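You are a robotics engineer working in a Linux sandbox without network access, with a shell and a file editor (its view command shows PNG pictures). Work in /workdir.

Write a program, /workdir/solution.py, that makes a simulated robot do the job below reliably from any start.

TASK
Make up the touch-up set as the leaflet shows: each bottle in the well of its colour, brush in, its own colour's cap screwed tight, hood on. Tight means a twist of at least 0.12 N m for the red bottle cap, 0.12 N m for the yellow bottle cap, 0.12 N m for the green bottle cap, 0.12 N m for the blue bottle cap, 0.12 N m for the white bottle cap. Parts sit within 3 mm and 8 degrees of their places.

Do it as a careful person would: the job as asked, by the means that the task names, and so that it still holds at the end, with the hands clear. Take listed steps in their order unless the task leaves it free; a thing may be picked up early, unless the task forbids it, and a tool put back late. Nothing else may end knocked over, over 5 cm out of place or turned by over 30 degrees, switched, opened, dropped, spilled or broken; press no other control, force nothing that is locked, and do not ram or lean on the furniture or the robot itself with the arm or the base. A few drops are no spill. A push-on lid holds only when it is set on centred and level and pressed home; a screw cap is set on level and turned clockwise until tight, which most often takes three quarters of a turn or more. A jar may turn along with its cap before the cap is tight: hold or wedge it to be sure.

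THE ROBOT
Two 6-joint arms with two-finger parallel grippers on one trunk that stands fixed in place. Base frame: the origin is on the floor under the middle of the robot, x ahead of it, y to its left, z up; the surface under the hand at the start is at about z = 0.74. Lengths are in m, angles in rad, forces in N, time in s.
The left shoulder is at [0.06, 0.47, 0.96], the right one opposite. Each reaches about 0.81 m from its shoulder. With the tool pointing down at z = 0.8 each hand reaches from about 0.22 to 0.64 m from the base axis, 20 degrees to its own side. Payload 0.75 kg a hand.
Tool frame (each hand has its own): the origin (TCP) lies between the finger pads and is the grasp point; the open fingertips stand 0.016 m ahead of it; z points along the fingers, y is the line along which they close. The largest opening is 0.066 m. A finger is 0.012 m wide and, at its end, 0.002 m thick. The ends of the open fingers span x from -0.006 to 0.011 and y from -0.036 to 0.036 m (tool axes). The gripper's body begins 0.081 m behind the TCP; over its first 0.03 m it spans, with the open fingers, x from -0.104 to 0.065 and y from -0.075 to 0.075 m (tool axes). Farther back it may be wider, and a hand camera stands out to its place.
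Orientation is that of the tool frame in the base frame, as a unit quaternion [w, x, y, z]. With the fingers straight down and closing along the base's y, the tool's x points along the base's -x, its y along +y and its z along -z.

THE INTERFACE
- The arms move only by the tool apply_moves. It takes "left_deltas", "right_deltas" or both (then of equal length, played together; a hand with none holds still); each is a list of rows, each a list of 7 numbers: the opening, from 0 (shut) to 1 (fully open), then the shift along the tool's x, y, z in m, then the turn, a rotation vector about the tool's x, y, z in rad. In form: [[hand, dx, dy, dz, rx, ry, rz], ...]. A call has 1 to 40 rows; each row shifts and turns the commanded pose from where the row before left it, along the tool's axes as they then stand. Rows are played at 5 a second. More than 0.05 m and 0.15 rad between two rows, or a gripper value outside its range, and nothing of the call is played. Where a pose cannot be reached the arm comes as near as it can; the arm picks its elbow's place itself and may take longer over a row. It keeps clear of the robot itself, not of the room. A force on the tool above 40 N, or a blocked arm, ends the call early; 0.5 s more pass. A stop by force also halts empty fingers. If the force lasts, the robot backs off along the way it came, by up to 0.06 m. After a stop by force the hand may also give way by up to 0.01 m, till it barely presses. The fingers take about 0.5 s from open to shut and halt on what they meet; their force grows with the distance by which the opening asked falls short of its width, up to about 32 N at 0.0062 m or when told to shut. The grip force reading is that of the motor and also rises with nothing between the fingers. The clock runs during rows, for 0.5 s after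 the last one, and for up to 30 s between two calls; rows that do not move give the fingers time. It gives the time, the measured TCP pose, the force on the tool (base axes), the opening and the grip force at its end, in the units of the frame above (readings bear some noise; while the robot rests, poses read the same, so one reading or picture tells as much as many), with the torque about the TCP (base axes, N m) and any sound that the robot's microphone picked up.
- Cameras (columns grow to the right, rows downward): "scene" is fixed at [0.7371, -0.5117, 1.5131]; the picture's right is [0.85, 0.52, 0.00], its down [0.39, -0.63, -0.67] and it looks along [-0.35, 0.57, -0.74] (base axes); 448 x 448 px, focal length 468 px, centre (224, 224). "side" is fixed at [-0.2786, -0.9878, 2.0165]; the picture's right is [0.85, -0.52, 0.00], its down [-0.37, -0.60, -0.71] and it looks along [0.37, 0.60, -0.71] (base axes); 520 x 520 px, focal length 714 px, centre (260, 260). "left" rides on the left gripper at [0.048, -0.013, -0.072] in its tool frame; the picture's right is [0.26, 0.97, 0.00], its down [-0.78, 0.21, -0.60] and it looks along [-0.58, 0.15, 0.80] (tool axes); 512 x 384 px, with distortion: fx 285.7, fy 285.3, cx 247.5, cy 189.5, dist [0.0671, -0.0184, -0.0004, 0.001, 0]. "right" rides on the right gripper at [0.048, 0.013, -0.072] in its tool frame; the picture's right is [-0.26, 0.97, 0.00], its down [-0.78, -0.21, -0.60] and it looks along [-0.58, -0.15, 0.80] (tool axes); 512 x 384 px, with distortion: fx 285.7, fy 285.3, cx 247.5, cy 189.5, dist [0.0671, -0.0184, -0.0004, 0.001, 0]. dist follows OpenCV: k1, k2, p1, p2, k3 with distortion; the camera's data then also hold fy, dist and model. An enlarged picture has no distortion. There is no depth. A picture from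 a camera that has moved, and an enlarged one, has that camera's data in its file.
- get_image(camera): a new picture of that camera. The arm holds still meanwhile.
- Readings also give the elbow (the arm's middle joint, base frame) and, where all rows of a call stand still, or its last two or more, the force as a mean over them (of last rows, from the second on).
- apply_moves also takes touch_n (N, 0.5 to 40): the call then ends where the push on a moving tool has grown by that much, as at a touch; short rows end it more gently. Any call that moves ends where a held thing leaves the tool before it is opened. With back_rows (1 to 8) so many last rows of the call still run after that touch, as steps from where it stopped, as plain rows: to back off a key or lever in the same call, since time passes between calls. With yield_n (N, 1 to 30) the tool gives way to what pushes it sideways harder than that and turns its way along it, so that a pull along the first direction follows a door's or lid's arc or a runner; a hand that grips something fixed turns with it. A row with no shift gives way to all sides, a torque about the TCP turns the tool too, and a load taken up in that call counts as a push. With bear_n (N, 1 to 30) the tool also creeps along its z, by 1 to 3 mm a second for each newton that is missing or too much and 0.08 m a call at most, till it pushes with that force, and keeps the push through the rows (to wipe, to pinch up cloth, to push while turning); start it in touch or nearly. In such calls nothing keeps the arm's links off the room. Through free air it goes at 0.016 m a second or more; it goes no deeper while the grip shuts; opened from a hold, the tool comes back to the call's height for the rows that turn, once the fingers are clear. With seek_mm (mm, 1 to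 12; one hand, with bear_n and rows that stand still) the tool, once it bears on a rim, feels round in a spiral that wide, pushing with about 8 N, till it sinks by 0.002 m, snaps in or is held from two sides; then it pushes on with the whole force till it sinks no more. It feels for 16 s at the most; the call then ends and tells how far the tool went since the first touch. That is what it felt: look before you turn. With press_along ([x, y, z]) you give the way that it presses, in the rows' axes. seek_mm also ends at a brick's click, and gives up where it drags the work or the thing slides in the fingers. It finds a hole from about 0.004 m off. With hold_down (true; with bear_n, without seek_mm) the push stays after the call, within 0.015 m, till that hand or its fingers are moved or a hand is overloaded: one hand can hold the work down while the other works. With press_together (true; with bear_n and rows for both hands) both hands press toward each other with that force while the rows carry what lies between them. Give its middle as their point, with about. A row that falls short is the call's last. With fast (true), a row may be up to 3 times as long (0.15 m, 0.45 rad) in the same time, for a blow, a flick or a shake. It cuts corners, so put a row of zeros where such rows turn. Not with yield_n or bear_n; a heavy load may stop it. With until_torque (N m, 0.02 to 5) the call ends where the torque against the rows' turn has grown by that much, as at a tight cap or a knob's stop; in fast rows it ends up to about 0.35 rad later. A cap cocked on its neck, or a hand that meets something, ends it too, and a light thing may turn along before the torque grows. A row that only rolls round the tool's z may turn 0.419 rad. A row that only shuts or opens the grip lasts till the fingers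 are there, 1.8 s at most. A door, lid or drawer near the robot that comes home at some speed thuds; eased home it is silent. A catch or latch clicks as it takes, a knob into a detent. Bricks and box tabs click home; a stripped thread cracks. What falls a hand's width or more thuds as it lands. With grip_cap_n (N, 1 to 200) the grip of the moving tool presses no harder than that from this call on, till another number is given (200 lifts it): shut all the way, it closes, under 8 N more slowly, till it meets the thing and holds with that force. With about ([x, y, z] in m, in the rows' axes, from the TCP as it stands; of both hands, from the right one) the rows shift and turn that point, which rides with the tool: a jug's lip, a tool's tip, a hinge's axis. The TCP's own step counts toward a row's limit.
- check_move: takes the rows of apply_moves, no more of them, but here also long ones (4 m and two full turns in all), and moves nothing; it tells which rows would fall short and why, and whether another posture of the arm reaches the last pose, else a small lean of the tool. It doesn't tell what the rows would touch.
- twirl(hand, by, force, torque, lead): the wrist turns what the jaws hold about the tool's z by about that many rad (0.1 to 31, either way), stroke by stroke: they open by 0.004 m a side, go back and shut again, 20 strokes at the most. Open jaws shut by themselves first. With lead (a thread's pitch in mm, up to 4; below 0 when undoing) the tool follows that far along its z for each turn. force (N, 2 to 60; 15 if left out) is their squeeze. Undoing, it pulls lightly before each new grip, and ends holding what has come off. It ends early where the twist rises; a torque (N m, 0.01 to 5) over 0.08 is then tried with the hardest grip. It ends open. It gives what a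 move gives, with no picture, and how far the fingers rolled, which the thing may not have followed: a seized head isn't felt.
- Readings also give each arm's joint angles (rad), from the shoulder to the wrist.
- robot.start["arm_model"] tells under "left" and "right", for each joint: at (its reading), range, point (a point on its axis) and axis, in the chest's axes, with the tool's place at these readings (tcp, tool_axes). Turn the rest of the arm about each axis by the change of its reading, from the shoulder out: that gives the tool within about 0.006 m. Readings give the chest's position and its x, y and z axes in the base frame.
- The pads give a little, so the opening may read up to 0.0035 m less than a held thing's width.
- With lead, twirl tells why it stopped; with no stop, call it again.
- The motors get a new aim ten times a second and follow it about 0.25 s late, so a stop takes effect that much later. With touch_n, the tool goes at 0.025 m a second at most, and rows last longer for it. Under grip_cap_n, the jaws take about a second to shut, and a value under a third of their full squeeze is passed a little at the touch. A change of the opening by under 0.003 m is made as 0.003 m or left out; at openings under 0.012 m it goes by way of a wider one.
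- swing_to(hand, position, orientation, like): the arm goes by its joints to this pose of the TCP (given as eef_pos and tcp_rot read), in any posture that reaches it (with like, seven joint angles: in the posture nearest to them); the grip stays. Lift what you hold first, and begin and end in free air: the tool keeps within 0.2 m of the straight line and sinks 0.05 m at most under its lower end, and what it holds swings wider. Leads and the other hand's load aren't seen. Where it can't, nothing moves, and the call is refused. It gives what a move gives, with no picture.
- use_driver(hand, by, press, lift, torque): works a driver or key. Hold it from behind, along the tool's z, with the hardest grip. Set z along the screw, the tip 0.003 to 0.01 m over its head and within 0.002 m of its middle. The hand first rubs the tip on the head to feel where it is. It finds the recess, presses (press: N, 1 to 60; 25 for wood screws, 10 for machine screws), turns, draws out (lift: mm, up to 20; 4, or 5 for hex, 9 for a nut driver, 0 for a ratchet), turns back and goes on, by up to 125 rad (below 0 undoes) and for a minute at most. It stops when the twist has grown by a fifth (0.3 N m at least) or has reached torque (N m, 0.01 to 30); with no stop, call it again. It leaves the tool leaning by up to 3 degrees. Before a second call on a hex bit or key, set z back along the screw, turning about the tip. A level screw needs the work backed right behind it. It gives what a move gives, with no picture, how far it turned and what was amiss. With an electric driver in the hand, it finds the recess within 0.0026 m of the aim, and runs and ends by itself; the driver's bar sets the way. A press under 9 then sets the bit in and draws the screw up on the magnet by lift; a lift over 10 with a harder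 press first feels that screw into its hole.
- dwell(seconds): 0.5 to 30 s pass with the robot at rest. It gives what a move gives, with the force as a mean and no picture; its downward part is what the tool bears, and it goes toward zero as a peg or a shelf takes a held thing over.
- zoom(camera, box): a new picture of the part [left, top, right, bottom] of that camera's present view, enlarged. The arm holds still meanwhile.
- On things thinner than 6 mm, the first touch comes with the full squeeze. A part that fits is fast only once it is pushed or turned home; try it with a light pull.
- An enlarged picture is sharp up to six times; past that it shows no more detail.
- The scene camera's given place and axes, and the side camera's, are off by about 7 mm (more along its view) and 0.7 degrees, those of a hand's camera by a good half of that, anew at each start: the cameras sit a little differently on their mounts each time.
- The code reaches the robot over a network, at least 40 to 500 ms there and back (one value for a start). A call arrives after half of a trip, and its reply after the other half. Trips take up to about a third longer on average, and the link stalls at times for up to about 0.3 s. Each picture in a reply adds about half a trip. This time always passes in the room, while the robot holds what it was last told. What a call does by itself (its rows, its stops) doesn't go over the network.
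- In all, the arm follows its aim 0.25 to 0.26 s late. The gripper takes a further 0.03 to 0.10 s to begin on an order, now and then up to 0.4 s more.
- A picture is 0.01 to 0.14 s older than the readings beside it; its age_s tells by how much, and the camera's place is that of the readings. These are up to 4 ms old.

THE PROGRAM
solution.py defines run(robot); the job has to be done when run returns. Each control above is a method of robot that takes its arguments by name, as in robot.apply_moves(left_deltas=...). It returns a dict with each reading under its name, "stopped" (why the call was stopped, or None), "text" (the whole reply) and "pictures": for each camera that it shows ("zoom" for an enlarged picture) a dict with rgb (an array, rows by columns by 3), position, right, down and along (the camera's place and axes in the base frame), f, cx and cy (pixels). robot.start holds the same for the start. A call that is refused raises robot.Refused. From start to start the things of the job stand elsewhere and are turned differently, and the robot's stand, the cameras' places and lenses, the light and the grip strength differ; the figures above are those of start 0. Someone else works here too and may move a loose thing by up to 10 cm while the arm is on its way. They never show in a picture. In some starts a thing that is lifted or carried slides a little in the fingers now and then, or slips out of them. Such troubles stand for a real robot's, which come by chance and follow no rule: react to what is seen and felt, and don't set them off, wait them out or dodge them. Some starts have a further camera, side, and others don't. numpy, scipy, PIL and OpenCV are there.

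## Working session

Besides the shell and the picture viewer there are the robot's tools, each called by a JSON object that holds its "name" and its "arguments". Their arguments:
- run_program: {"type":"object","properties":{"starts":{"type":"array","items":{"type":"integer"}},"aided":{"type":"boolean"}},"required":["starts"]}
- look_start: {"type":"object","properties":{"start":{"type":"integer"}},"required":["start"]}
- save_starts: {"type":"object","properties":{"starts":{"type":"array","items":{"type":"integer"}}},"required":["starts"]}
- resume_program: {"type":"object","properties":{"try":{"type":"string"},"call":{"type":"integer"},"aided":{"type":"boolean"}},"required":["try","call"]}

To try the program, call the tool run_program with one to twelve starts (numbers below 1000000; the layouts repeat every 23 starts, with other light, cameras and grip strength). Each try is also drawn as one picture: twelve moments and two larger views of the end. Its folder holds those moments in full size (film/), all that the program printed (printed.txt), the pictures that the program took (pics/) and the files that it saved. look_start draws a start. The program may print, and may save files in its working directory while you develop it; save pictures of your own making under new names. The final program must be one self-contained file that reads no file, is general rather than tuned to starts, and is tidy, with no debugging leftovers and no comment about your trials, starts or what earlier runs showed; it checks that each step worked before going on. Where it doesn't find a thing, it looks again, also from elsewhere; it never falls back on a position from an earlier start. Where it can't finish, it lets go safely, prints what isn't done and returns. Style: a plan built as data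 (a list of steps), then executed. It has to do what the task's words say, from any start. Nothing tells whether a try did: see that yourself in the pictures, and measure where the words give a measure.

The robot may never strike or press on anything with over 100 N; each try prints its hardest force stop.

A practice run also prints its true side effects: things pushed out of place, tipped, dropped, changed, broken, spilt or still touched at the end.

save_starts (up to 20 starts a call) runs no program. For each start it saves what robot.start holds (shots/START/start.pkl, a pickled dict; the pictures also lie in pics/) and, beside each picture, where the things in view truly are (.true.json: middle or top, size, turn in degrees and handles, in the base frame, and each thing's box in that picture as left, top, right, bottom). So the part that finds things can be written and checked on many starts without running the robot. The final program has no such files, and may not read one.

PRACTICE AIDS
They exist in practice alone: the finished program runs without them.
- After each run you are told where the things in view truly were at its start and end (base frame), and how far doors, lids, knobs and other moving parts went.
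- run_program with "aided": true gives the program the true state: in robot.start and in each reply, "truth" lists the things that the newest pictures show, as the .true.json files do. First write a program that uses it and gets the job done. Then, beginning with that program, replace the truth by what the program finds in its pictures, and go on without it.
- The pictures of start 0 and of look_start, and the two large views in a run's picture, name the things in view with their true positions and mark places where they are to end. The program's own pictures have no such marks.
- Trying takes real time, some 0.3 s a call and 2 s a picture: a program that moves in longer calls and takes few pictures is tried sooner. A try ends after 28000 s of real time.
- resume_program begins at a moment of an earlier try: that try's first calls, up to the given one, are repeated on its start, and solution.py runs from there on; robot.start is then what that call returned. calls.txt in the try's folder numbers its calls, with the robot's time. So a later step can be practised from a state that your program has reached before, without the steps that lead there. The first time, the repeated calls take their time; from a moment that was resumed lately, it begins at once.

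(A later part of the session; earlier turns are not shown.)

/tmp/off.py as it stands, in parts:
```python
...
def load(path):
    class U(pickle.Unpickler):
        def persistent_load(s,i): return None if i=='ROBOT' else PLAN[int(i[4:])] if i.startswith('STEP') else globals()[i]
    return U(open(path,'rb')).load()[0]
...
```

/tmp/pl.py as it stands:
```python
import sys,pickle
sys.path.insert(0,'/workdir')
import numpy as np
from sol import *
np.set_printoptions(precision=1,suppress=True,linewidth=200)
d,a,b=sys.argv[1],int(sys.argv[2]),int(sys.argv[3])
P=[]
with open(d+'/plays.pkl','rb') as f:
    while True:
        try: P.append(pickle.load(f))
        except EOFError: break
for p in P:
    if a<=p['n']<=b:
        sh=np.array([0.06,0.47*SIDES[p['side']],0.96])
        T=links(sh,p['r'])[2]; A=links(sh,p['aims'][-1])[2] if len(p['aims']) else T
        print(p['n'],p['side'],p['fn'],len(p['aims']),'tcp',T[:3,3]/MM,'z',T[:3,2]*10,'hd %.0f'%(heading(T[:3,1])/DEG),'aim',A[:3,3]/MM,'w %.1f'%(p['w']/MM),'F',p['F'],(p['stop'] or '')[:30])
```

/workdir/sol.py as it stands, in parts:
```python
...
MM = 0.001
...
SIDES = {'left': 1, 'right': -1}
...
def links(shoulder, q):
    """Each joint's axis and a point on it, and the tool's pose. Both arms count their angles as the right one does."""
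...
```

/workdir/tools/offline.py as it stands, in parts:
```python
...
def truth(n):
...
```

```bash
cd /workdir && python3 /tmp/pl.py runs/049_start344 844 866 | cut -c1-230; sed -n 845,866p runs/049_start344/calls.txt | cut -c1-200; ls runs/049_start344/film runs/049_start344/pics | tail -30; python3 - <<'P'
import pickle
T=[]
with open('runs/049_start344/truth.pkl','rb') as f:
    while True:
        try: T.append(pickle.load(f))
        except EOFError: break
for t in T:
    if 845<=t[0]<=880:
        print(t[0],t[1],[(x['name'],x['centre'],x['yaw']) for x in t[2] if 'hood' in x['name'] or 'case' in x['name'] or 'leaf' in x['name']])
P
```

```text
844 right ['grip', 'stroke', 'wind'] 1 tcp [579.8 -28.8 844.4] z [ 3.7  5.  -7.8] hd 143 aim [579.3 -28.5 843.5] w 34.2 F [-8.1 -5.  -0.6] 
846 right ['follow', 'regrip', 'wind'] 4 tcp [581.5 -25.  843.7] z [ 4.4  4.5 -7.8] hd 135 aim [585.8 -19.8 880.5] w 34.2 F [11.5  9.2 -1.9] 
847 right ['grip', 'screw_cap', 'carry_out'] 1 tcp [581.2 -24.9 843.8] z [ 4.4  4.5 -7.8] hd 135 aim [585.8 -19.8 880.5] w 42.2 F [ 7.6  5.  -3.2] 
848 right ['follow', 'slide', 'screw_cap'] 4 tcp [562.5 -44.4 879.5] z [ 4.5  4.5 -7.7] hd 135 aim [566.2 -43.  914.3] w 42.2 F [ 9.9  8.8 -1.5] 
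850 right ['follow', 'travel', 'park'] 17 tcp [ 273.  -424.6 1001.7] z [  0.2   0.3 -10. ] hd 102 aim [ 270.8 -426.4 1005. ] w 42.2 F [6.2 0.5 2.1] 
851 left ['follow', 'travel', 'hover'] 26 tcp [625.6  88.4 864.6] z [ 7.7  0.1 -6.4] hd -90 aim [629.1  84.3 883.4] w 65.9 F [-8.5  8.3  2.1] 
854 left ['follow', 'slide', 'reach_round'] 3 tcp [646.1  91.9 849.3] z [ 7.7  0.2 -6.4] hd -90 aim [651.4  91.5 867.4] w 65.9 F [-10.4   8.8   1.4] 
855 left ['follow', 'slide', 'reach_round'] 3 tcp [661.6  90.9 842.5] z [ 7.7  0.2 -6.4] hd -90 aim [666.4  90.6 860.4] w 65.9 F [-11.3  10.2   1.6] 
856 left ['grip', 'take', 'fetch'] 1 tcp [662.1  90.8 840.8] z [ 7.7  0.2 -6.4] hd -90 aim [666.4  90.6 860.4] w 49.3 F [-2.   0.8  1.8] 
857 left ['follow', 'slide', 'lift'] 4 tcp [661.5  91.  866.2] z [ 7.6  0.3 -6.5] hd -90 aim [667.3  89.3 928. ] w 49.3 F [-1.   0.4 -6.1] 
858 left ['follow', 'travel', 'bring'] 7 tcp [638.6  87.3 858.6] z [ 7.3  0.4 -6.8] hd -90 aim [575.1  87.9 956.5] w 49.8 F [-10.    9.8  -1.1] stopped in row 4 (left hand): 
861 left ['follow', 'slide', 'lift'] 4 tcp [638.7  88.1 888.8] z [ 7.3  0.4 -6.8] hd -90 aim [643.3  85.3 941.3] w 49.8 F [-0.4 -0.8 -6.3] 
862 left ['follow', 'travel', 'put_down'] 4 tcp [663.9  90.3 870.6] z [ 7.7  0.1 -6.3] hd -90 aim [667.7  87.7 888.6] w 49.8 F [-12.7  10.9  -1. ] 
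863 left ['follow', 'slide', 'put_down'] 3 tcp [660.6  89.  847.7] z [ 7.7  0.  -6.4] hd -91 aim [661.8  87.6 852.9] w 49.8 F [-2.4  1.6  3.7] 
864 left ['follow', 'slide', 'put_down'] 3 tcp [661.7  88.3 845.5] z [ 7.7  0.1 -6.3] hd -91 aim [666.2  90.4 854. ] w 49.6 F [-11.5   9.1   3.4] 
865 left ['grip', 'release', 'put_down'] 1 tcp [661.5  88.7 846.7] z [ 7.7  0.1 -6.4] hd -90 aim [666.2  90.4 854. ] w 65.5 F [-8.6  7.4  0.4] 
866 left ['follow', 'slide', 'release'] 4 tcp [625.5  89.  874.7] z [ 7.7  0.2 -6.4] hd -90 aim [627.1  85.1 911.7] w 65.5 F [ 11.3 -10.4  -3.1] 
845 1641.4 s swing_to
846 1643.0 s apply_moves
847 1643.9 s apply_moves
848 1645.3 s apply_moves
849 1645.5 s zoom
850 1650.3 s apply_moves
851 1656.2 s apply_moves
852 1656.3 s zoom
853 1656.8 s zoom
854 1658.1 s apply_moves
855 1659.4 s apply_moves
856 1660.9 s apply_moves
857 1662.4 s apply_moves
858 1663.8 s apply_moves
859 1665.1 s dwell
860 1665.9 s swing_to
861 1667.4 s apply_moves
862 1669.0 s apply_moves
863 1670.3 s apply_moves
864 1671.5 s apply_moves
865 1673.2 s apply_moves
866 1674.7 s apply_moves
968_zoom.json
968_zoom.png
970_zoom.json
970_zoom.png
972_zoom.json
972_zoom.png
974_zoom.json
974_zoom.png
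975_zoom.json
975_zoom.png
976_zoom.json
976_zoom.png
977_zoom.json
977_zoom.png
978_zoom.json
978_zoom.png
979_zoom.json
979_zoom.png
980_zoom.json
980_zoom.png
981_zoom.json
981_zoom.png
983_zoom.json
983_zoom.png
984_zoom.json
984_zoom.png
996_zoom.json
996_zoom.png
997_zoom.json
997_zoom.png
849 1645.3 [('clear hood', [0.669, 0.08, 0.801], -90.0)]
852 1656.2 [('clear hood', [0.669, 0.08, 0.801], -90.0)]
853 1656.2 [('clear hood', [0.669, 0.08, 0.801], -90.0)]
869 1681.9 [('clear hood', [0.676, 0.078, 0.801], -91.0)]
873 1692.0 [('clear hood', [0.676, 0.078, 0.801], -91.0)]
876 1701.8 [('clear hood', [0.676, 0.078, 0.801], -91.0)]
878 1704.8 [('clear hood', [0.676, 0.078, 0.801], -91.0)]
880 1708.9 [('clear hood', [0.676, 0.078, 0.801], -91.0)]
```

```bash
cd /workdir && cat src/60_world.py
```

```text
# ---------------------------------------------------------------- what stands where

STAND = block((-400, 190), (-620, 620), (700, 835))
ALL_THINGS = block((-235, 150), (-470, 500), (-42, 78))     # the space in which loose things may stand, in the tray's frame


@dataclass(eq=False)
class Thing:
    kind: str
    colour: str
    pose: np.ndarray                        # in the base frame, as last seen
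    in_hand: np.ndarray = None              # in the tool frame, while it is held
    home: str = None                        # the well at which it has been put, by its colour, or 'tray'
    oriented: bool = False                  # whether its label or its mouth has been seen
    capped: bool = False                    # whether it is a bottle that carries its brush and cap about

    def __post_init__(self):
        self.shape = (capped_shape if self.capped else SHAPES[self.kind])(self.colour)
        self.name = f'{self.colour} {self.kind}' if self.kind in ('bottle', 'cap') else self.kind

    @property
    def at(self):
        return self.pose[:3, 3]

    @property
    def axis(self):
        return self.pose[:3, 2]

    def solids(self, pose=None):
        return [(piece, self.pose if pose is None else pose) for piece in self.shape if piece.planes is not None]


def clearance(balls, poses, solids, most=0.025):
    """For each pose, the least distance of the balls that ride on it from the solids, up to `most`."""
    poses = np.asarray(poses).reshape(-1, 4, 4)
    points = (balls[:, :3] @ poses[:, :3, :3].transpose(0, 2, 1) + poses[:, None, :3, 3]).reshape(-1, 3)
    radii = np.tile(balls[:, 3], len(poses))
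    low, high = np.ascontiguousarray(points.T - radii - most), np.ascontiguousarray(points.T + radii + most)
    least, largest = low.min(1), high.max(1)
    room = np.full(len(points), most)
    for piece, pose in solids:
        box = carry(pose, piece.box)
        bottom, top = box.min(0), box.max(0)
        if (least > top).any() or (largest < bottom).any():
            continue
        near = np.flatnonzero((low[2] < top[2]) & (low[1] < top[1]) & (high[1] > bottom[1]) & (low[0] < top[0]) & (high[0] > bottom[0]))
        if len(near):
            room[near] = np.minimum(room[near], piece.distance(carry(inv(pose), points[near])) - radii[near])
    return room.reshape(len(poses), -1).min(1)


class World:
    """The arms, the fixed bench and the loose things, with safe ways to move among them and to look at them."""

    def __init__(self, robot):
        self.robot = robot
        self.arms = {side: Arm(robot, side) for side in SIDES}
        self.calibration = Calibration(self.arms.values(), shift((0.55, 0, TRAY_Z)))
        self.fixed_cameras = {name: View(picture).told for name, picture in robot.start['pictures'].items() if name not in SIDES}
        self.things = []
        self.blind_spots = []                   # places where a hand once failed to see a thing from close by
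        self.unexplored = [ALL_THINGS]
        self.wound = set()                      # the colours whose cap has been turned on its bottle

    @property
    def tray(self):
        return self.calibration.tray

    def at_well(self, kind, colour):
        return next((thing for thing in self.things if thing.kind == kind and thing.home == colour), None)

    def loose(self):
        return [thing for thing in self.things if thing.home is None]

    def solids(self, *without, opaque=False):
        """All that stands in a hand's way, or only what stands in a camera's."""
        fixed = [(piece, self.tray) for piece in BENCH + (self.unexplored + [WALL]) * (not opaque) if piece.planes is not None]
        loose = [solid for thing in self.things if thing.in_hand is None and thing not in without for solid in thing.solids()]
        return fixed + [(STAND, np.eye(4))] + [solid for solid in loose if solid[0].look or not opaque]

    def balls(self, arm, opening=None):
        """The outline of a hand with what it holds."""
        balls = gripper_balls(arm.width if opening is None else opening, arm.mount)
        if arm.held:
            balls = np.vstack([balls, np.c_[carry(arm.held.in_hand, SKINS[arm.held.kind]), np.zeros(len(SKINS[arm.held.kind]))]])
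        return balls

    def route(self, arm, start, goal, margin=0.022):
        """Joint angles from start to goal, with the arm turned from the wall and raised as far as it takes to clear everything."""
        balls = self.balls(arm, max(arm.width, arm.opening))
        sweep = max(length(gap(arm.pose_at(a), arm.pose_at(b)) * (1, 1, 1, 0.12, 0.12, 0.12))
                    for a, b in itertools.pairwise(np.linspace(start, goal, 5))) * 4
        count = int(sweep / 0.012) + 2
        path, gone = np.linspace(start, goal, count), np.linspace(0, sweep, count)
        apart = np.maximum(abs(gone[:, None] - gone) - 0.025, 0)
        for joint, solids in enumerate(([(WALL, self.tray)], [solid for solid in self.solids() if solid[0] is not WALL])):
            ends = clearance(balls, [arm.pose_at(start), arm.pose_at(goal)], solids, margin) - 0.002
            wanted = np.minimum(margin - 0.001, np.minimum(ends[0] + gone, ends[1] + sweep - gone))
            axes, _, poses = map(np.array, zip(*(links(arm.shoulder, joints) for joints in path)))
            notch = np.array([spin(axis * -0.03, arm.shoulder) for axis in axes[:, joint]])
            dodge, near = np.zeros(count), np.arange(count)
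            while len(near := near[clearance(balls, poses[near], solids, margin) < wanted[near]]):
                dodge[near] += 0.03
                poses[near] = notch[near] @ poses[near]
                if dodge.max() > 0.47:
                    raise Trouble('no free way')
            path[:, joint] -= np.maximum(dodge - 1.5 * apart, 0).max(1)
        return np.vstack([start, path, goal])

    def travel(self, arm, goal):
        """Take a hand through free air to a pose."""
        joints = arm.joints_at(goal)
        if not np.isfinite(joints).all():
            raise Trouble('out of reach')
        route = self.route(arm, arm.joints, joints)
        poses = [arm.pose_at(joints) for joints in route]
        steps = np.array([gap(a, b) for a, b in itertools.pairwise(poses)])
        rows = np.max([np.linalg.norm(steps[:, :3], axis=1) / 0.036, np.linalg.norm(steps[:, 3:], axis=1) / 0.125,
                       abs(np.diff(route, axis=0)).max(1) / 0.16], 0)
        marks = np.r_[0, np.cumsum(rows + 1e-9)]
        shares = eased(int(marks[-1] + 2.7)) * marks[-1]
        if stopped := arm.follow(np.stack([np.interp(shares, marks, column) for column in route.T], 1)):
            raise Trouble(f'the {arm.side} arm stopped on its way: {stopped}')

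    def park(self, arm):
        side = SIDES[arm.side]
        pose = frame(turn(Z * side * -0.2) @ DOWN, (0.27, side * 0.43, 1.0))
        if length(gap(arm.pose, pose)) > 0.08:
            self.travel(arm, pose)

    def use(self, arm):
        """Give this arm the table."""
        for other in self.arms.values():
            if other is not arm:
                self.park(other)

    def zoom(self, camera, pose, points):
        """A picture from a camera that stands at this pose, enlarged as far as still shows the points."""
        lens = self.robot.start['pictures'][camera]
        size = np.array(lens['rgb'].shape[1::-1], float)
        middle, share = size / 2, 1.0
        if points is not None:
            local = carry(inv(pose), points)
            flat = local[:, :2] / np.maximum(local[:, 2:], 0.02)
            pixels = np.clip(flat * lens['f'] + (lens['cx'], lens['cy']), 0, size)
            share = np.clip(((np.ptp(pixels, axis=0) + 24) / size).max(), 0.17, 1)
            middle = np.clip((pixels.min(0) + pixels.max(0)) / 2, size * share / 2, size * (1 - share / 2))
        box = np.r_[middle - size * share / 2, middle + size * share / 2].round().astype(int).tolist()
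        return View(self.robot.zoom(camera=camera, box=box)['pictures']['zoom'])

    def gaze(self, camera, points=None):
        """A view from a fixed camera."""
        view = self.zoom(camera, self.fixed_cameras[camera], points)
        view.pose = self.fixed_cameras[camera]
        view.screens = [solid for arm in self.arms.values() for solid in arm.solids()]
        return view

    def look(self, arm, points=None):
        """A view from a hand's camera."""
        view = self.zoom(arm.side, arm.pose @ arm.mount, points)
        arm.note_camera(view.told)
        view.arm, view.reading, view.finger_gap = arm, arm.reading, arm.width
        return self.aligned(view)

    def aligned(self, view):
        """Place a hand camera's view by the newest calibration, with the hand's own fingers as screens."""
        arm = view.arm
        view.tool = arm.pose_at(view.reading + arm.errors[:6])
        view.pose = view.tool @ arm.mount
        view.screens = [(piece, view.tool) for piece in finger_shape(view.finger_gap)]
        return view

    def loads(self):
        """What the hands hold, as far as it hides things."""
        return [solid for arm in self.arms.values() if arm.held for solid in arm.held.solids(arm.pose @ arm.held.in_hand) if solid[0].look]

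    def screens(self):
        """The things that may hide the bench."""
        return self.loads() + [solid for thing in self.things if thing.in_hand is None for solid in thing.solids() if solid[0].look]

    def sight_tray(self, view):
        """Add what a view shows of the tray to the calibration."""
        arm = view.arm
        solids = self.screens()
        spread = self.calibration.doubt(arm, self.tray[:3, 3])
        fit = fit_well(BENCH, self.tray, [view], spread * 2 + spread_of(1, 0.3), solids)
        fit = fit_shape(BENCH, fit.pose, [view], spread_of(8, 3), solids, seek=False)
        good = fit.support > 0.66 and fit.hold > 0.64 and fit.count > 40
        if good:
            self.calibration.saw_tray(arm, view, fit)
            self.aligned(view)
        TRACE('tray', view, [(BENCH, self.tray if good else fit.pose)], f'{fit.support:.2f} {fit.count} {fit.hold:.2f}')

    def sight_fingers(self, arm):
        """Find the camera's place on the hand from how it sees the fingers."""
        fits = []
        for opening in (0.022, 0.05):
            arm.grip(opening)
            view = self.look(arm)
            eye = arm.told_mount[:3, 3]
            view.pose, view.screens = arm.told_mount, []
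            shape = [Piece(piece.points - eye, piece.look) for piece in finger_shape(arm.width)]
            fit = fit_shape(shape, shift(eye), [view], spread_of(4, 0.2), start=fits[-1].pose if fits else None)
            fit = fit_shape(shape, shift(eye), [view], spread_of(4, 0.2), start=fit.pose)
            fit = fit_shape(shape, shift(eye), [view], spread_of(4, 0.2), start=fit.pose, seek=False)
            TRACE('fingers', view, [(shape, fit.pose)], f'{fit.support:.2f}')
            fits.append(fit)
        good = [fit for fit in fits if fit.support > 0.6]
        if good:
            middle = np.mean([gap(shift(eye), fit.pose) for fit in good], 0)
            self.calibration.saw_fingers(arm, shift(eye) @ inv(nudged(shift(eye), middle)) @ arm.told_mount, good[-1].spread)

    def viewpoint(self, arm, point, distance=0.17, way=None, slant=0.45):
        """A free pose from which a hand's camera sees a point past the fingers, looking about along `way`
        and that far from straight down."""
        sight = unit(np.array([-0.22, 0.04 * SIDES[arm.side], 1]))
        outward = heading(point - arm.shoulder)
        rots = np.array([turn(Z * (outward + yaw)) @ turn(Y * -lean) @ DOWN
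                         for yaw in np.arange(-5, 6) * 0.4 for lean in np.arange(-2, 7) * 0.16])
        poses = np.tile(np.eye(4), (len(rots), 1, 1))
        poses[:, :3, :3], poses[:, :3, 3] = rots, point - rots @ (arm.mount[:3, 3] + sight * distance)
        joints, sights = arm.joints_at(poses), rots @ sight
        wish = np.sin(slant) * (level(outward) if way is None else way) - np.cos(slant) * Z
        cost = np.linalg.norm(sights - wish, axis=1) + 0.05 * abs(np.nan_to_num(joints - arm.joints)).max(1)
        order = [k for k in np.argsort(cost) if room_to_limits(joints[k]) > 0.03]
        for k in order[:25]:
            if clearance(self.balls(arm), poses[k], self.solids())[0] > 0.018:
                return poses[k], cost[k]
        return None, np.inf

    def approach(self, point, distance, way=None, slant=0.45, within=np.inf, arms=None):
        """Take the camera of the hand that does it best to such a viewpoint. Returns that arm, if any comes near enough."""
        options = [(*self.viewpoint(arm, point, distance, way, slant), arm) for arm in arms or self.arms.values()]
        pose, cost, arm = min(options, key=lambda option: option[1])
        if cost >= within:
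            return None
        self.use(arm)
        arm.opening = FULL_OPENING
        self.travel(arm, pose)
        return arm

    def close_views(self, point, size):
        """Views of what lies within `size` mm of a point from two sides, each after the camera has got used to the light."""
        views = []
        for bearing in (-1.0, 1.0):
            if arm := self.approach(point, 0.23 if self.unexplored else 0.19, level(bearing)):
                self.robot.dwell(seconds=1.5)
                views.append(self.look(arm, point + corners(*[(-size, size)] * 3)))
        return views
```

```bash
cd /workdir && python3 - <<'P'
import sys,pickle,glob
sys.path.insert(0,'/workdir')
import numpy as np
from sol import *
np.set_printoptions(precision=1,suppress=True,linewidth=200)
def plays(d):
    P=[]
    with open(d+'/plays.pkl','rb') as f:
        while True:
            try: P.append(pickle.load(f))
            except EOFError: break
    return P
for d in sorted(glob.glob('runs/04[289]_*')):
    try: P=plays(d)
    except Exception as e: continue
    for i,p in enumerate(P):
        if p['fn'][-1]=='lift' and p['w']>0.045:
            sh=np.array([0.06,0.47*SIDES[p['side']],0.96])
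            T0=links(sh,P[i-1]['r'])[2]; T=links(sh,p['r'])[2]; A=links(sh,p['aims'][-1])[2]
            nx=P[i+1]; T2=links(sh,nx['r'])[2]
            print(d[-12:],p['n'],p['side'],'from',T0[:3,3]/MM,'rose %.0f'%((T[2,3]-T0[2,3])/MM),'deficit %.0f'%((A[2,3]-T[2,3])/MM),'next',nx['fn'][1:],len(nx['aims']),T2[:3,3]/MM,nx['F'],(nx['stop'] or '')[:20])
p=[p for p in plays('runs/049_start344') if p['n']==858][0]
sh=np.array([0.06,0.47,0.96])
for a in p['aims']: print(links(sh,a)[2][:3,3]/MM, a*1000)
print(p['r']*1000)
P
```

```text
042_start299 712 left from [559.   94.7 855.4] rose 36 deficit 43 next ['travel', 'put_down'] 10 [556.3 343.5 879.2] [ 8.  -3.1 -3.5] 
042_start299 724 left from [554.  340.7 849.6] rose 35 deficit 30 next ['travel', 'bring'] 12 [483.6  34.  963.5] [-7.3 10.9 -4.4] 
042_start300 637 left from [566.7  85.6 847.9] rose 33 deficit 47 next ['travel', 'bring'] 7 [480.9  90.  952. ] [-4.3  5.8 -2.5] 
042_start301 655 left from [597.3   0.8 851.3] rose 34 deficit 52 next ['travel', 'bring'] 7 [513.   12.4 955.6] [ 1.7 -1.2 -0.2] 
042_start302 610 left from [569.5 126.  854.2] rose 35 deficit 44 next ['travel', 'bring'] 7 [483.9 127.  963.1] [-2.3  2.1  0. ] 
042_start303 634 left from [557.8  66.1 850.7] rose 36 deficit 47 next ['travel', 'bring'] 7 [476.4  33.1 958.4] [ 1.5 -0.2  0.9] 
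042_start304 725 left from [613.4 125.4 850.7] rose 33 deficit 46 next ['travel', 'bring'] 7 [527.6 132.6 959.3] [ 0.9 -1.1  0.5] 
042_start305 790 left from [672.8  49.2 841.4] rose 31 deficit 54 next ['travel', 'bring'] 7 [586.6  49.1 948.7] [ 1.4 -0.9  1.1] 
042_start306 629 left from [559.7  31.4 848.6] rose 37 deficit 48 next ['travel', 'bring'] 7 [469.6  30.5 954.7] [-0.1 -0.6  0.4] 
042_start307 620 left from [561.2  37.4 848. ] rose 39 deficit 45 next ['travel', 'bring'] 7 [472.   34.8 951.7] [ 2.2 -2.7  2. ] 
042_start322 640 left from [565.8  29.6 851.7] rose 35 deficit 46 next ['travel', 'bring'] 7 [477.9  30.4 957.1] [-2.5  3.  -1.4] 
048_start331 727 left from [561.5  26.7 853.1] rose 39 deficit 50 next ['travel', 'bring'] 7 [470.3  30.5 955.9] [ 1.3 -1.8  1.4] 
048_start332 640 left from [560.2  29.2 851.1] rose 34 deficit 47 next ['travel', 'bring'] 7 [475.5  29.7 958.6] [ 1.6 -1.   0.4] 
048_start333 862 left from [560.2  23.5 850.2] rose 35 deficit 50 next ['travel', 'bring'] 7 [471.   24.7 956.8] [ 0.5 -0.8  1. ] 
048_start334 807 left from [566.5  30.4 847.6] rose 33 deficit 46 next ['travel', 'bring'] 7 [482.8  35.5 955.9] [-0.9  3.3 -1.2] 
048_start335 603 left from [551.7  13.2 854.8] rose 33 deficit 49 next ['travel', 'bring'] 7 [465.3  12.9 962.5] [1.1 0.6 0.2] 
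048_start336 711 left from [559.1  29.7 848.5] rose 33 deficit 47 next ['travel', 'bring'] 7 [471.3  29.2 952.3] [-2.4  2.9 -1.4] 
048_start337 730 right from [ 545.6 -199.8  855.6] rose 35 deficit 40 next ['travel', 'put_down'] 16 [378.3 -47.6 883.6] [-3.2 -4.  -1.9] 
048_start337 743 left from [371.4 -44.8 848.1] rose 35 deficit 42 next ['travel', 'bring'] 11 [526.8 134.3 954.6] [-2.8  1.8 -1.3] 
048_start338 642 left from [557.4  22.  850.3] rose 34 deficit 50 next ['travel', 'bring'] 7 [470.8  27.  954.8] [-1.3  4.1 -1.7] 
048_start339 633 left from [561.3  37.5 847.6] rose 33 deficit 48 next ['travel', 'bring'] 8 [473.   37.1 956.3] [ 1.3 -0.1  0.6] 
048_start340 626 left from [559.9  25.7 851.1] rose 32 deficit 50 next ['travel', 'bring'] 7 [470.3  25.7 957. ] [ 0.9 -0.1  0.1] 
048_start341 649 left from [552.4  64.  849.7] rose 32 deficit 44 next ['travel', 'bring'] 7 [478.3  37.2 959.1] [ 1.  -1.3  0.6] 
048_start342 969 left from [561.8  29.5 850.6] rose 33 deficit 48 next ['travel', 'bring'] 8 [475.6  33.  957. ] [0.7 0.  0.5] 
049_start343 615 left from [559.3  32.6 848.6] rose 32 deficit 48 next ['travel', 'bring'] 7 [473.   32.7 956.1] [-0.8  2.5 -1. ] 
049_start344 857 left from [662.1  90.8 840.8] rose 25 deficit 62 next ['travel', 'bring'] 7 [638.6  87.3 858.6] [-10.    9.8  -1.1] stopped in row 4 (le
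049_start344 861 left from [638.6  87.3 858.6] rose 30 deficit 52 next ['travel', 'put_down'] 4 [663.9  90.3 870.6] [-12.7  10.9  -1. ] 
049_start344 929 left from [670.8  90.8 842.3] rose 35 deficit 53 next ['travel', 'put_down'] 54 [483.1 408.  877.5] [ 2.1 -1.3  1.2] 
049_start344 942 left from [486.2 405.7 852.6] rose 38 deficit 20 next ['travel', 'bring'] 51 [575.8  90.1 955. ] [-4.7  5.  -0.8] 
049_start345 695 left from [564.3  27.2 853.6] rose 32 deficit 49 next ['travel', 'bring'] 7 [477.5  29.5 961.8] [ 0.4 -1.8  0.9] 
049_start346 739 left from [564.8  89.1 848. ] rose 33 deficit 46 next ['travel', 'bring'] 7 [473.8  86.6 955. ] [ 1.2 -2.   0.6] 
049_start347 813 left from [596.1   5.1 849.1] rose 37 deficit 48 next ['travel', 'bring'] 7 [511.4  17.3 946.8] [ 2.4 -3.6  0.3] 
049_start348 283 left from [569.8 124.2 856.5] rose 37 deficit 43 next ['travel', 'put_down'] 15 [401.7 441.4 883.1] [ 7.2 -1.2 -3. ] 
049_start348 887 left from [403.3 443.6 851.8] rose 39 deficit 18 next ['travel', 'bring'] 13 [484.7 125.5 963.7] [-11.5   9.1  -5.1] 
049_start349 678 left from [557.3  66.7 848.9] rose 39 deficit 45 next ['travel', 'bring'] 7 [477.1  32.9 955.1] [ 0.3 -0.9  0.4] 
049_start350 723 left from [612.1 128.  850.7] rose 34 deficit 45 next ['travel', 'bring'] 7 [524.9 130.4 957.6] [ 0.  -0.3  0.6] 
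049_start351 888 left from [670.7  47.2 842.7] rose 34 deficit 54 next ['travel', 'bring'] 7 [583.   48.3 946.5] [-0.7  0.5 -0.5] 
049_start352 646 left from [563.2  32.9 851.3] rose 34 deficit 48 next ['travel', 'bring'] 7 [474.9  31.1 959.8] [ 1.4 -0.9  2.2] 
049_start353 922 left from [561.4  36.1 848. ] rose 32 deficit 47 next ['travel', 'bring'] 8 [474.5  34.4 956.5] [ 2.5 -1.2  1. ] 
049_start360 741 right from [ 545.5 -199.7  855. ] rose 35 deficit 40 next ['travel', 'put_down'] 15 [374.1 -44.1 884.2] [ 0.2  1.1 -0.2] 
049_start360 754 left from [374.3 -42.5 849.6] rose 34 deficit 44 next ['travel', 'bring'] 11 [531.3 133.6 956.7] [ 0.7 -0.2  0.5] 
[667.2  89.4 925.4] [-703.8 1028.5  602.8  739.9  867.6 2123.1]
[655.   82.6 955.9] [-723.5  943.7  678.3  755.3  857.1 2093.8]
[633.5  81.2 980.8] [-749.7  832.2  809.6  783.5  853.  2042.4]
[ 606.9   83.1 1001.3] [-779.3  714.7  958.   815.3  848.4 1984.3]
[ 580.4   87.7 1006.9] [-807.6  620.4 1100.1  845.7  844.  1928.7]
[575.1  87.9 963.3] [-814.3  668.8 1133.9  852.9  843.1 1915.4]
[575.1  87.9 956.5] [-814.3  679.6 1133.9  852.9  843.1 1915.4]
[-735. 1045.  744.  759.  859. 2065.]
```

```bash
cd /workdir && cat runs/049_start348/printed.txt; grep -n -E "step |TROUBLE|STOPPED|plan |take |set aside|yellow bottle" runs/049_start348/log.txt | cut -c1-200 | head -70
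```

```text
yellow bottle into its well: the yellow bottle is not in its place
red bottle into its well: the left arm stopped: stopped in row 4 (left hand): the held thing left the tool; the commanded pose is now the measured one
yellow bottle into its well: no grip gets the yellow bottle to its place
All done.
30:[63 91s cpu17] find yellow bottle 0.86
46:[73 128s cpu28] orient yellow bottle [nan nan 2.9 nan] after 0
57:[73 128s cpu29]     yellow bottle None [505. 389. 781.] axis [ 0. -0.  1.] true-est [ 5.8  2.  -0.6] yaw -14 tilt 0
71:[73 128s cpu29] step green bottle into its well
72:[73 128s cpu29] plan green bottle 10.0 left w30 tilt0>0 to [0.547 0.458 0.781] checks 3
73:[73 128s cpu29] plan green bottle 10.0 left w30 tilt0>0 to [0.547 0.458 0.781] checks 3
74:[73 128s cpu29] plan green bottle 10.0 left w30 tilt0>0 to [0.547 0.458 0.781] checks 3
75:[73 128s cpu29] plan green bottle 10.4 left w30 tilt0>0 to [0.48  0.128 0.792] checks 4
78:[78 136s cpu29] take green bottle width 29.0 of 30.0 open 46
85:[88 150s cpu30] step blue bottle into its well
86:[88 150s cpu30] plan blue bottle 10.1 left w30 tilt0>0 to [0.547 0.458 0.78 ] checks 3
87:[88 150s cpu30] plan red cap 10.2 right w26 tilt7>8 to [ 0.399 -0.142  0.766] checks 3
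88:[88 150s cpu30] plan red cap 10.2 right w26 tilt7>8 to [ 0.399 -0.142  0.766] checks 3
89:[88 150s cpu30] plan blue bottle 10.4 left w30 tilt0>0 to [0.48  0.078 0.792] checks 4
92:[93 158s cpu30] take blue bottle width 29.3 of 30.0 open 46
99:[103 173s cpu32] step yellow bottle into its well
100:[103 173s cpu32] plan yellow bottle 10.0 left w30 tilt0>0 to [0.547 0.458 0.78 ] checks 3
101:[103 173s cpu32] plan yellow bottle 10.0 left w30 tilt0>0 to [0.547 0.458 0.78 ] checks 3
102:[103 173s cpu32] plan yellow bottle 10.0 left w30 tilt0>0 to [0.547 0.458 0.78 ] checks 3
103:[103 173s cpu32] plan yellow bottle 10.1 left w30 tilt0>0 to [0.48  0.178 0.792] checks 4
104:[105 178s cpu32] pic 36 locate yellow bottle 0.97 160 0.94 [ 0.6  0.4 -0.5 -0.   0.1 -0.2] | true-est [ 5.2  1.6 -0. ] yaw -14 tilt 0
106:[108 183s cpu32] take yellow bottle width 29.3 of 30.0 open 46
107:[111 188s cpu33] pic 37 load yellow bottle 0.87 139 1 [ 0.6  0.2  0.6 -0.5 -0.   0.3] | true-est [6.3 1.9 0.3] yaw -91 tilt 1
112:[118 197s cpu33] pic 39 locate yellow bottle 0.23 136 0.22 [ 0.5  2.5 -0.1 -0.  -0.   0.2] | true-est [-2.2 -4.6 46.1] yaw -90 tilt 4
113:[124 209s cpu33] pic 40 locate yellow bottle 0.13 237 0.14 [-2.5  3.3 -0.1 -0.1 -0.   0.6] | true-est [38.8 -2.4  2.1] yaw -110 tilt 124
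114:[124 209s cpu33] TROUBLE yellow bottle into its well: the yellow bottle is not in its place
115:[130 223s cpu34] pic 41 locate yellow bottle 0.13 46 0.14 [ 6.3  0.2  0.2  0.   0.1 -0.2] | true-est [30.   0.7  1.8] yaw -110 tilt 124
119:[130 223s cpu35] pic 45 locate yellow bottle 0.13 234 0.14 [ 4.9  2.9  0.2 -0.1  0.1  0.1] | true-est [31.4 -2.   1.8] yaw -110 tilt 124
142:[180 303s cpu55] find yellow bottle 0.80
156:[180 303s cpu64] orient yellow bottle [ nan  nan  2.3 -0.6] after 0
167:[180 303s cpu64]     yellow bottle None [511. 176. 794.] axis [ 0.72 -0.41 -0.56] true-est [ 5.2  2.6 -0.1] yaw -110 tilt 124
181:[180 303s cpu64] step white bottle into its well
182:[180 303s cpu65] plan white bottle 10.0 left w30 tilt0>0 to [0.576 0.458 0.78 ] checks 4
183:[180 303s cpu65] plan white bottle 10.0 left w30 tilt0>0 to [0.576 0.458 0.78 ] checks 4
184:[180 303s cpu65] plan red cap 10.2 right w26 tilt8>8 to [ 0.398 -0.142  0.766] checks 3
185:[180 303s cpu65] plan red cap 10.2 right w26 tilt8>8 to [ 0.398 -0.142  0.766] checks 3
186:[180 303s cpu65] plan white bottle 10.8 left w30 tilt15>15 to [0.479 0.028 0.792] checks 4
190:[186 336s cpu65] take white bottle width 29.5 of 30.0 open 46
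198:[203 366s cpu67] step red bottle into its well
199:[203 366s cpu68] plan yellow bottle 102.6 left w30 tilt28>60 to [0.541 0.466 0.767] checks 52
200:[203 366s cpu69] plan yellow bottle 102.6 left w30 tilt28>60 to [0.571 0.466 0.767] checks 57
201:[203 366s cpu69] plan red bottle 10.7 left w30 tilt0>0 to [0.478 0.228 0.792] checks 4
204:[209 383s cpu69] take red bottle width 29.3 of 30.0 open 46
205:[210 385s cpu69] STOPPED apply_moves stopped in row 4 (left hand): the held thing left the tool; the commanded pose is now the measured one
206:[210 385s cpu69] TROUBLE red bottle into its well: the left arm stopped: stopped in row 4 (left hand): the held thing left the tool; the commanded pose is now the measured one
234:[270 485s cpu97] find yellow bottle 0.64
247:[276 525s cpu118] find yellow bottle 0.78
254:[276 525s cpu119] orient yellow bottle [ nan  2.8 -0.3  nan] after 0
271:[276 525s cpu119]     yellow bottle None [511. 177. 795.] axis [ 0.72 -0.4  -0.57] true-est [ 5.2  2.4 -0.7] yaw -109 tilt 124
272:[276 525s cpu119] step yellow bottle into its well
273:[276 525s cpu120] plan yellow bottle 105.1 left w30 tilt28>60 to [0.571 0.466 0.767] checks 57
274:[276 525s cpu120] plan yellow bottle 11.9 left w30 tilt15>30 to [ 0.352 -0.073  0.767] checks 7
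275:[276 525s cpu120] set aside hood True False
276:[276 525s cpu121] plan hood 10.5 left w50 tilt15>15 to [0.396 0.443 0.801] checks 16
280:[282 548s cpu121] take hood width 49.4 of 50.0 open 66
282:[288 558s cpu123] plan yellow bottle 30.6 left w30 tilt15>30 to [0.531 0.392 0.767] | left w30 tilt45>45 to [0.479 0.178 0.792] checks 75
283:[290 563s cpu123] pic 103 locate yellow bottle 0.23 122 0.11 [14.9  5.2 -0.  -0.   0.  19. ] | true-est [ 43.2  36.3 -27.6] yaw 16 tilt 90
284:[292 566s cpu124] pic 104 locate yellow bottle 0.62 36 0.57 [-30.9 -44.    0.1  -0.1   0.   18.5] | true-est [ 89.   85.4 -27.8] yaw 16 tilt 90
285:[292 566s cpu124] TROUBLE yellow bottle into its well: no grip gets the yellow bottle to its place
286:[299 580s cpu124] pic 105 locate yellow bottle 0.37 45 0.11 [ 1.2  2.5 -0.1 -0.   0.   3.9] | true-est [ 89.3  37.4 -24.9] yaw 16 tilt 90
290:[299 580s cpu125] pic 109 locate yellow bottle 0.16 233 0.11 [ 0.4  2.3 -0.  -0.1  0.  -0. ] | true-est [ 90.1  37.5 -25. ] yaw 16 tilt 90
313:[349 660s cpu139] find yellow bottle 0.94
326:[357 694s cpu149] orient yellow bottle [-0.4  nan  nan -0. ] after 5
337:[357 694s cpu150]     yellow bottle None [564. 216. 767.] axis [ 0.28 -0.96  0.  ] true-est [4.7 2.4 0.2] yaw 16 tilt 90
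350:[357 694s cpu150] step red bottle into its well
351:[357 694s cpu150] plan red bottle 10.6 left w30 tilt0>0 to [0.545 0.458 0.78 ] checks 4
352:[357 694s cpu150] plan yellow bottle 10.2 left w30 tilt8>8 to [0.554 0.163 0.767] checks 5
353:[357 694s cpu150] plan yellow bottle 10.2 left w30 tilt8>8 to [0.554 0.163 0.767] checks 5
354:[357 694s cpu150] plan red bottle 10.9 left w30 tilt0>0 to [0.478 0.228 0.792] checks 4
357:[362 707s cpu151] take red bottle width 29.3 of 30.0 open 46
```

```bash
cd /workdir && cat runs/049_start353/printed.txt; n=$(grep -n "TROUBLE" runs/049_start353/log.txt | head -1 | cut -d: -f1); sed -n "$((n-28)),$((n+12))p" runs/049_start353/log.txt | cut -c1-200
```

```text
a brush into the blue bottle: the brush is not in its place
All done.
[232 421s cpu74] pic 70 tray 0.76 27 0.73
[233 421s cpu75] pic 71 locate blue bottle 0.90 98 0.84 [ 1.1 -0.9 -0.1 -0.   0.   0.2] | true-est [ 0.1 -1.9  0.1] yaw -90 tilt 0
[234 424s cpu75] steer z 47 miss [1.4 0.2 2.5] F [1.6 1.2 2.5]
[235 425s cpu75] steer z 34 miss [-1.2  0.4 -1.5] F [-0.2  0.1  2.7]
[236 427s cpu75] steer z 1 miss [0.3 2.7 7.3] F [-5.2 -7.2  9.8]
[237 430s cpu75] steer z 62 miss [ 2.  -0.4  1.5] F [ 4.3  7.4 -4.4]
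[238 430s cpu75] pic 72 load brush 0.91 89 1 [ 0. -0. -0.  0.  0.  0.] | true-est [-0.4 -2.1  0.1] yaw 89 tilt 0
[239 430s cpu76] pic 73 tray 0.74 26 0.70
[240 430s cpu76] pic 74 locate blue bottle 0.22 114 0.21 [-3.9 -1.3 -0.4  0.  -0.2 -0.1] | true-est [ 7.1 -6.6 18.4] yaw -90 tilt 0
[241 434s cpu76] steer z 47 miss [0.2 0.2 0.1] F [-3.6 -6.7  3.1]
[242 435s cpu76] steer z 34 miss [-0.3  0.2 -0.4] F [-1.2 -4.4  3.3]
[243 437s cpu76] steer z 1 miss [ 4.4  3.7 17.5] F [-5.7 -6.7 12.6]
[244 439s cpu76] steer z 62 miss [ 0.1 -0.4  0.6] F [ 4.3  7.1 -3.7]
[245 439s cpu76] pic 75 load brush 0.91 88 1 [ 0. -0. -0.  0. -0.  0.] | true-est [ 0.1 -1.5 -0.4] yaw 89 tilt 0
[246 439s cpu77] pic 76 tray 0.55 13 0.53
[247 439s cpu77] pic 77 locate blue bottle 0.16 101 0.13 [ 2.3 -1.1  0.2  0.   0.1  0.1] | true-est [-11.2  -1.7   3.8] yaw -90 tilt 65
[248 443s cpu77] steer z 47 miss [0.9 1.  1.4] F [-1.2 -3.6  2.4]
[249 444s cpu78] steer z 34 miss [-0.2  0.5  0.2] F [0.8 2.3 1.7]
[250 446s cpu78] steer z 1 miss [4.1 2.8 9.3] F [ 0.2 -1.6  5. ]
[251 448s cpu78] steer z 62 miss [0.5 0.3 1. ] F [ 3.3  5.6 -4.7]
[252 448s cpu78] pic 78 load brush 0.79 81 2 [ 3.7 -0.1  5.7  0.1 17.3  0.1] | true-est [-0.5 -1.9  0.1] yaw 92 tilt 17
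[253 448s cpu79] pic 79 tray 0.47 24 0.42
[254 448s cpu80] pic 80 locate blue bottle 0.34 109 0.23 [-1.8  1.1 -0.1 -0.1  0.   0.3] | true-est [-7.1 -2.9  5.1] yaw -90 tilt 46
[255 454s cpu80] steer z 47 miss [ 0.  -1.5 -1.2] F [-4.3 -7.1  1.5]
[256 455s cpu80] steer z 34 miss [ 1.3 -0.5  1.5] F [-3.1 -4.9  1.5]
[257 457s cpu80] steer z 1 miss [3.4 0.8 6.5] F [3.1 1.1 4.4]
[260 460s cpu80] pic 81 locate brush 0.46 55 0.46 [-7.8 -9.7 -0.4  0.  -0.  -0.1] | true-est [ 6.  57.8  1.2] yaw 25 tilt 0
[268 484s cpu81] pic 82 locate brush 0.22 92 0.15 [-4.2  6.  -0.1 -0.   0.  -0. ] | true-est [ 2.4 42.1  0.9] yaw 25 tilt 0
[268 484s cpu81] TROUBLE a brush into the blue bottle: the brush is not in its place
[276 505s cpu81] pic 83 locate blue bottle 0.45 55 0.24 [ 1.9  1.3  0.   0.   0.  -1.8] | true-est [-10.7  -3.1   5. ] yaw -90 tilt 45
[276 505s cpu81] pic 84 locate blue cap 0.22 179 0.23 [-2.9  3.2  0.  -0.  -0.  -0. ] | true-est [-145.9  -44.1  -64.1] yaw 160 tilt 0
[276 505s cpu82] pic 85 locate blue cap 0.20 170 0.20 [-2.1  5.2  0.  -0.   0.  -0.1] | true-est [-146.7  -46.1  -59. ] yaw 160 tilt 0
[276 505s cpu82] pic 86 locate blue cap 0.26 177 0.24 [-1.4  4.8 -1.6 -3.4 -4.8 -0. ] | true-est [-147.4  -45.7  -62.4] yaw 160 tilt 0
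[276 505s cpu83] pic 87 locate blue bottle 0.22 221 0.17 [ 1.6  2.8  0.1 -0.1  0.  -0.3] | true-est [-10.4  -4.6   4.9] yaw -90 tilt 45
[279 513s cpu83] pic 88 tray 0.92 72 0.91
[281 516s cpu83] pic 89 tray 0.80 116 0.79
[283 519s cpu84] pic 90 tray 0.80 50 0.57
[285 522s cpu84] pic 91 tray 0.77 75 0.77
[287 525s cpu84] pic 92 tray 0.80 60 0.81
[289 528s cpu85] pic 93 tray 0.77 78 0.75
[291 531s cpu85] pic 94 tray 0.95 26 0.91
```

```bash
cd /workdir && sed -n 106,113p runs/049_start348/log.txt | cut -c1-200; python3 /tmp/pl.py runs/049_start348 106 120 | cut -c1-200; ls runs/049_start348/tr | sed -n 30,44p; grep -n "SPARE\b.*=" src/*.py; grep -n "BACK_OFF *=" src/*.py
```

```text
[108 183s cpu32] take yellow bottle width 29.3 of 30.0 open 46
[111 188s cpu33] pic 37 load yellow bottle 0.87 139 1 [ 0.6  0.2  0.6 -0.5 -0.   0.3] | true-est [6.3 1.9 0.3] yaw -91 tilt 1
[112 188s cpu33] pic 38 tray 0.77 62 0.73
[113 190s cpu33] steer z 24 miss [-1.2  1.5 -2. ] F [-1.7  0.1  1.5]
[114 192s cpu33] steer z 11 miss [ 0.6  1.7 -1.9] F [1.5 0.4 1.3]
[115 193s cpu33] steer z -1 miss [0.7 0.9 1.1] F [ 2.2 -1.1 11.4]
[118 197s cpu33] pic 39 locate yellow bottle 0.23 136 0.22 [ 0.5  2.5 -0.1 -0.  -0.   0.2] | true-est [-2.2 -4.6 46.1] yaw -90 tilt 4
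[124 209s cpu33] pic 40 locate yellow bottle 0.13 237 0.14 [-2.5  3.3 -0.1 -0.1 -0.   0.6] | true-est [38.8 -2.4  2.1] yaw -110 tilt 124
106 left ['follow', 'slide', 'reach_round'] 3 tcp [513.2 390.  819.3] z [  0.2   0.3 -10. ] hd 77 aim [515.  388.8 819.3] w 46.3 F [ 0.5 -0.6  2.9] 
107 left ['follow', 'slide', 'reach_round'] 3 tcp [514.  387.7 799.7] z [  0.3   0.2 -10. ] hd 77 aim [514.9 385.4 800.7] w 46.3 F [0.8 0.3 2.7] 
108 left ['grip', 'take', 'fetch'] 1 tcp [513.8 386.5 799.4] z [  0.3   0.2 -10. ] hd 77 aim [514.9 385.4 800.7] w 29.3 F [1.7 0.9 8.7] 
109 left ['follow', 'slide', 'lift'] 4 tcp [514.5 386.4 839.4] z [  0.3   0.2 -10. ] hd 77 aim [523.3 384.1 864.2] w 29.3 F [ 0.1 -0.2 -5.2] 
110 left ['follow', 'travel', 'bring'] 14 tcp [483.3 172.6 855.4] z [  0.4   0.1 -10. ] hd 0 aim [487.1 168.5 862.1] w 29.3 F [-7.9  6.2 -0.8] 
113 left ['follow', 'slide', 'steer'] 4 tcp [482.8 173.4 833.5] z [  0.2   0.1 -10. ] hd 0 aim [485.2 171.  836.8] w 29.3 F [-1.7  0.1  1.5] 
114 left ['follow', 'slide', 'steer'] 3 tcp [485.1 172.8 820.6] z [  0.3   0.2 -10. ] hd 1 aim [484.8 169.3 823.5] w 29.3 F [1.5 0.4 1.3] 
115 left ['follow', 'slide', 'steer'] 3 tcp [485.1 171.9 811.6] z [  0.3   0.2 -10. ] hd 1 aim [484.4 168.7 811.5] w 29.3 F [ 2.2 -1.1 11.4] 
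116 left ['grip', 'release', 'bring'] 1 tcp [489.  174.  812.9] z [  0.4   0.1 -10. ] hd 1 aim [484.4 168.7 811.5] w 46.3 F [ 4.1 -1.  -0.7] 
117 left ['follow', 'slide', 'release'] 4 tcp [486.3 169.4 857. ] z [  0.3   0.1 -10. ] hd 1 aim [491.8 163.7 888.4] w 47.3 F [-0.2  0.8 -5.9] 
119 left ['follow', 'travel', 'approach'] 7 tcp [484.6 188.  893.8] z [ 1.2 -1.2 -9.9] hd 33 aim [488.2 186.6 919.6] w 66.0 F [ 8.7 -6.  -1.2] 
0030.jpg
0031.jpg
0032.jpg
0033.jpg
0034.jpg
0035.jpg
0036.jpg
0037.jpg
0038.jpg
0039.jpg
0040.jpg
0041.jpg
0042.jpg
0043.jpg
0044.jpg
src/70_plan.py:31:SPARE = 4 * MM                      # the least room beside each open finger
src/70_plan.py:34:BACK_OFF = shift(-0.045 * Z)
```

```bash
cd /workdir && for d in runs/048_*; do echo "== $d"; cat $d/printed.txt | cut -c1-150; done
```

```text
== runs/048_start331
green bottle into its well: the left arm stopped: stopped in row 4 (left hand): the held thing left the tool; the commanded pose is now the measured o
All done.
== runs/048_start332
All done.
== runs/048_start333
red cap screwed tight: the red cap is not where it was
a brush into the red bottle: found no brush
All done.
== runs/048_start334
white cap screwed tight: the white cap is not where it was
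white cap screwed tight: the white cap is not where it was
white cap screwed tight: lost the grip on the white cap
All done.
== runs/048_start335
All done.
== runs/048_start336
red bottle into its well: the red bottle is not in its place
All done.
== runs/048_start337
blue bottle into its well: the left arm stopped: stopped in row 4 (left hand): the held thing left the tool; the commanded pose is now the measured on
All done.
== runs/048_start338
All done.
== runs/048_start339
All done.
== runs/048_start340
All done.
== runs/048_start341
All done.
== runs/048_start342
green cap screwed tight: the green cap is not where it was
yellow cap screwed tight: the yellow cap would not go in
red cap screwed tight: the red cap would not go in
All done.
```

View /workdir/runs/049_start348/tr/0039.jpg

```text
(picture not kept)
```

```bash
cd /workdir && python3 - <<'P'
import sys,pickle,glob
sys.path.insert(0,'/workdir')
import numpy as np
from sol import *
np.set_printoptions(precision=1,suppress=True,linewidth=200)
def plays(d):
    P=[]
    with open(d+'/plays.pkl','rb') as f:
        while True:
            try: P.append(pickle.load(f))
            except EOFError: break
    return P
rows=[]
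for d in sorted(glob.glob('runs/04[289]_*')+glob.glob('runs/03[38]_*')):
    try: P=plays(d)
    except Exception as e: continue
    for i,p in enumerate(P[:-1]):
        if p['fn'][:2]==['grip','release'] and P[i+1]['fn'][-1]=='release':
            dw=(P[i+1]['w']-p['w'])/MM
            rows.append((dw,d[-12:],p['n'],p['side'],P[i-1]['w']/MM,p['w']/MM,P[i+1]['w']/MM,p['F']))
print(len(rows))
rows.sort(key=lambda r:-abs(r[0]))
for r in rows[:25]: print('%.1f %s %d %s held %.1f open %.1f after %.1f'%r[:7],r[7])
P
```

```text
1255
1.0 049_start348 116 left held 29.3 open 46.3 after 47.3 [ 4.1 -1.  -0.7]
0.8 048_start336 174 left held 29.3 open 46.5 after 47.3 [-0.1  0.8  4.4]
0.6 038_start285 680 left held 50.0 open 65.5 after 66.1 [ 2.9 -6.  10.4]
0.5 042_start304 277 right held 14.6 open 31.1 after 31.6 [2.8 4.5 6.9]
-0.4 038_start276 1192 left held 49.6 open 65.9 after 65.5 [-0.7  1.1  7.8]
0.4 049_start343 127 left held 29.1 open 45.8 after 46.2 [-1.2  2.5 -1.6]
0.3 042_start299 133 left held 29.4 open 46.2 after 46.5 [-6.3  4.3  2.5]
0.3 049_start351 332 right held 2.9 open 20.6 after 20.9 [2.  0.5 6.3]
0.3 033_start231 229 left held 14.7 open 32.3 after 32.6 [-0.6  1.   4.9]
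0.3 033_start248 137 left held 29.2 open 45.9 after 46.2 [ 4.5 -2.4  5.6]
0.2 033_start243 602 left held 49.7 open 65.3 after 65.5 [-4.6  7.   3.7]
0.2 038_start279 164 right held 14.7 open 32.6 after 32.8 [-2.4 -2.7  3.4]
0.2 042_start307 220 right held 14.8 open 32.6 after 32.8 [-1.8 -3.2  4.9]
0.2 049_start343 230 left held 14.3 open 32.1 after 32.3 [-0.3 -0.9  4.8]
0.2 049_start349 688 left held 50.2 open 65.8 after 66.0 [ 2.7 -5.3 11. ]
0.2 049_start343 244 right held 2.7 open 19.6 after 19.8 [3.3 2.3 8.3]
0.2 049_start350 259 right held 14.4 open 31.2 after 31.4 [-4.3 -2.8  5.9]
0.0 033_start231 91 left held 29.1 open 47.0 after 47.0 [-1.1 -1.1  1.8]
0.0 033_start231 107 left held 29.4 open 47.4 after 47.4 [-1.   0.6  2.3]
0.0 033_start231 122 left held 29.4 open 47.4 after 47.4 [-5.8  5.1  0.3]
0.0 033_start231 137 left held 29.1 open 42.9 after 42.9 [-2.   1.9  2.3]
0.0 033_start231 152 left held 29.1 open 46.1 after 46.1 [ 0.1 -0.6  2.4]
0.0 033_start231 168 left held 14.4 open 31.4 after 31.4 [-3.9  4.3  3.8]
0.0 033_start231 184 left held 14.4 open 31.4 after 31.4 [-1.1  0.9  1.7]
0.0 033_start231 200 right held 14.4 open 32.6 after 32.6 [ 2.   2.2 -0.3]
```

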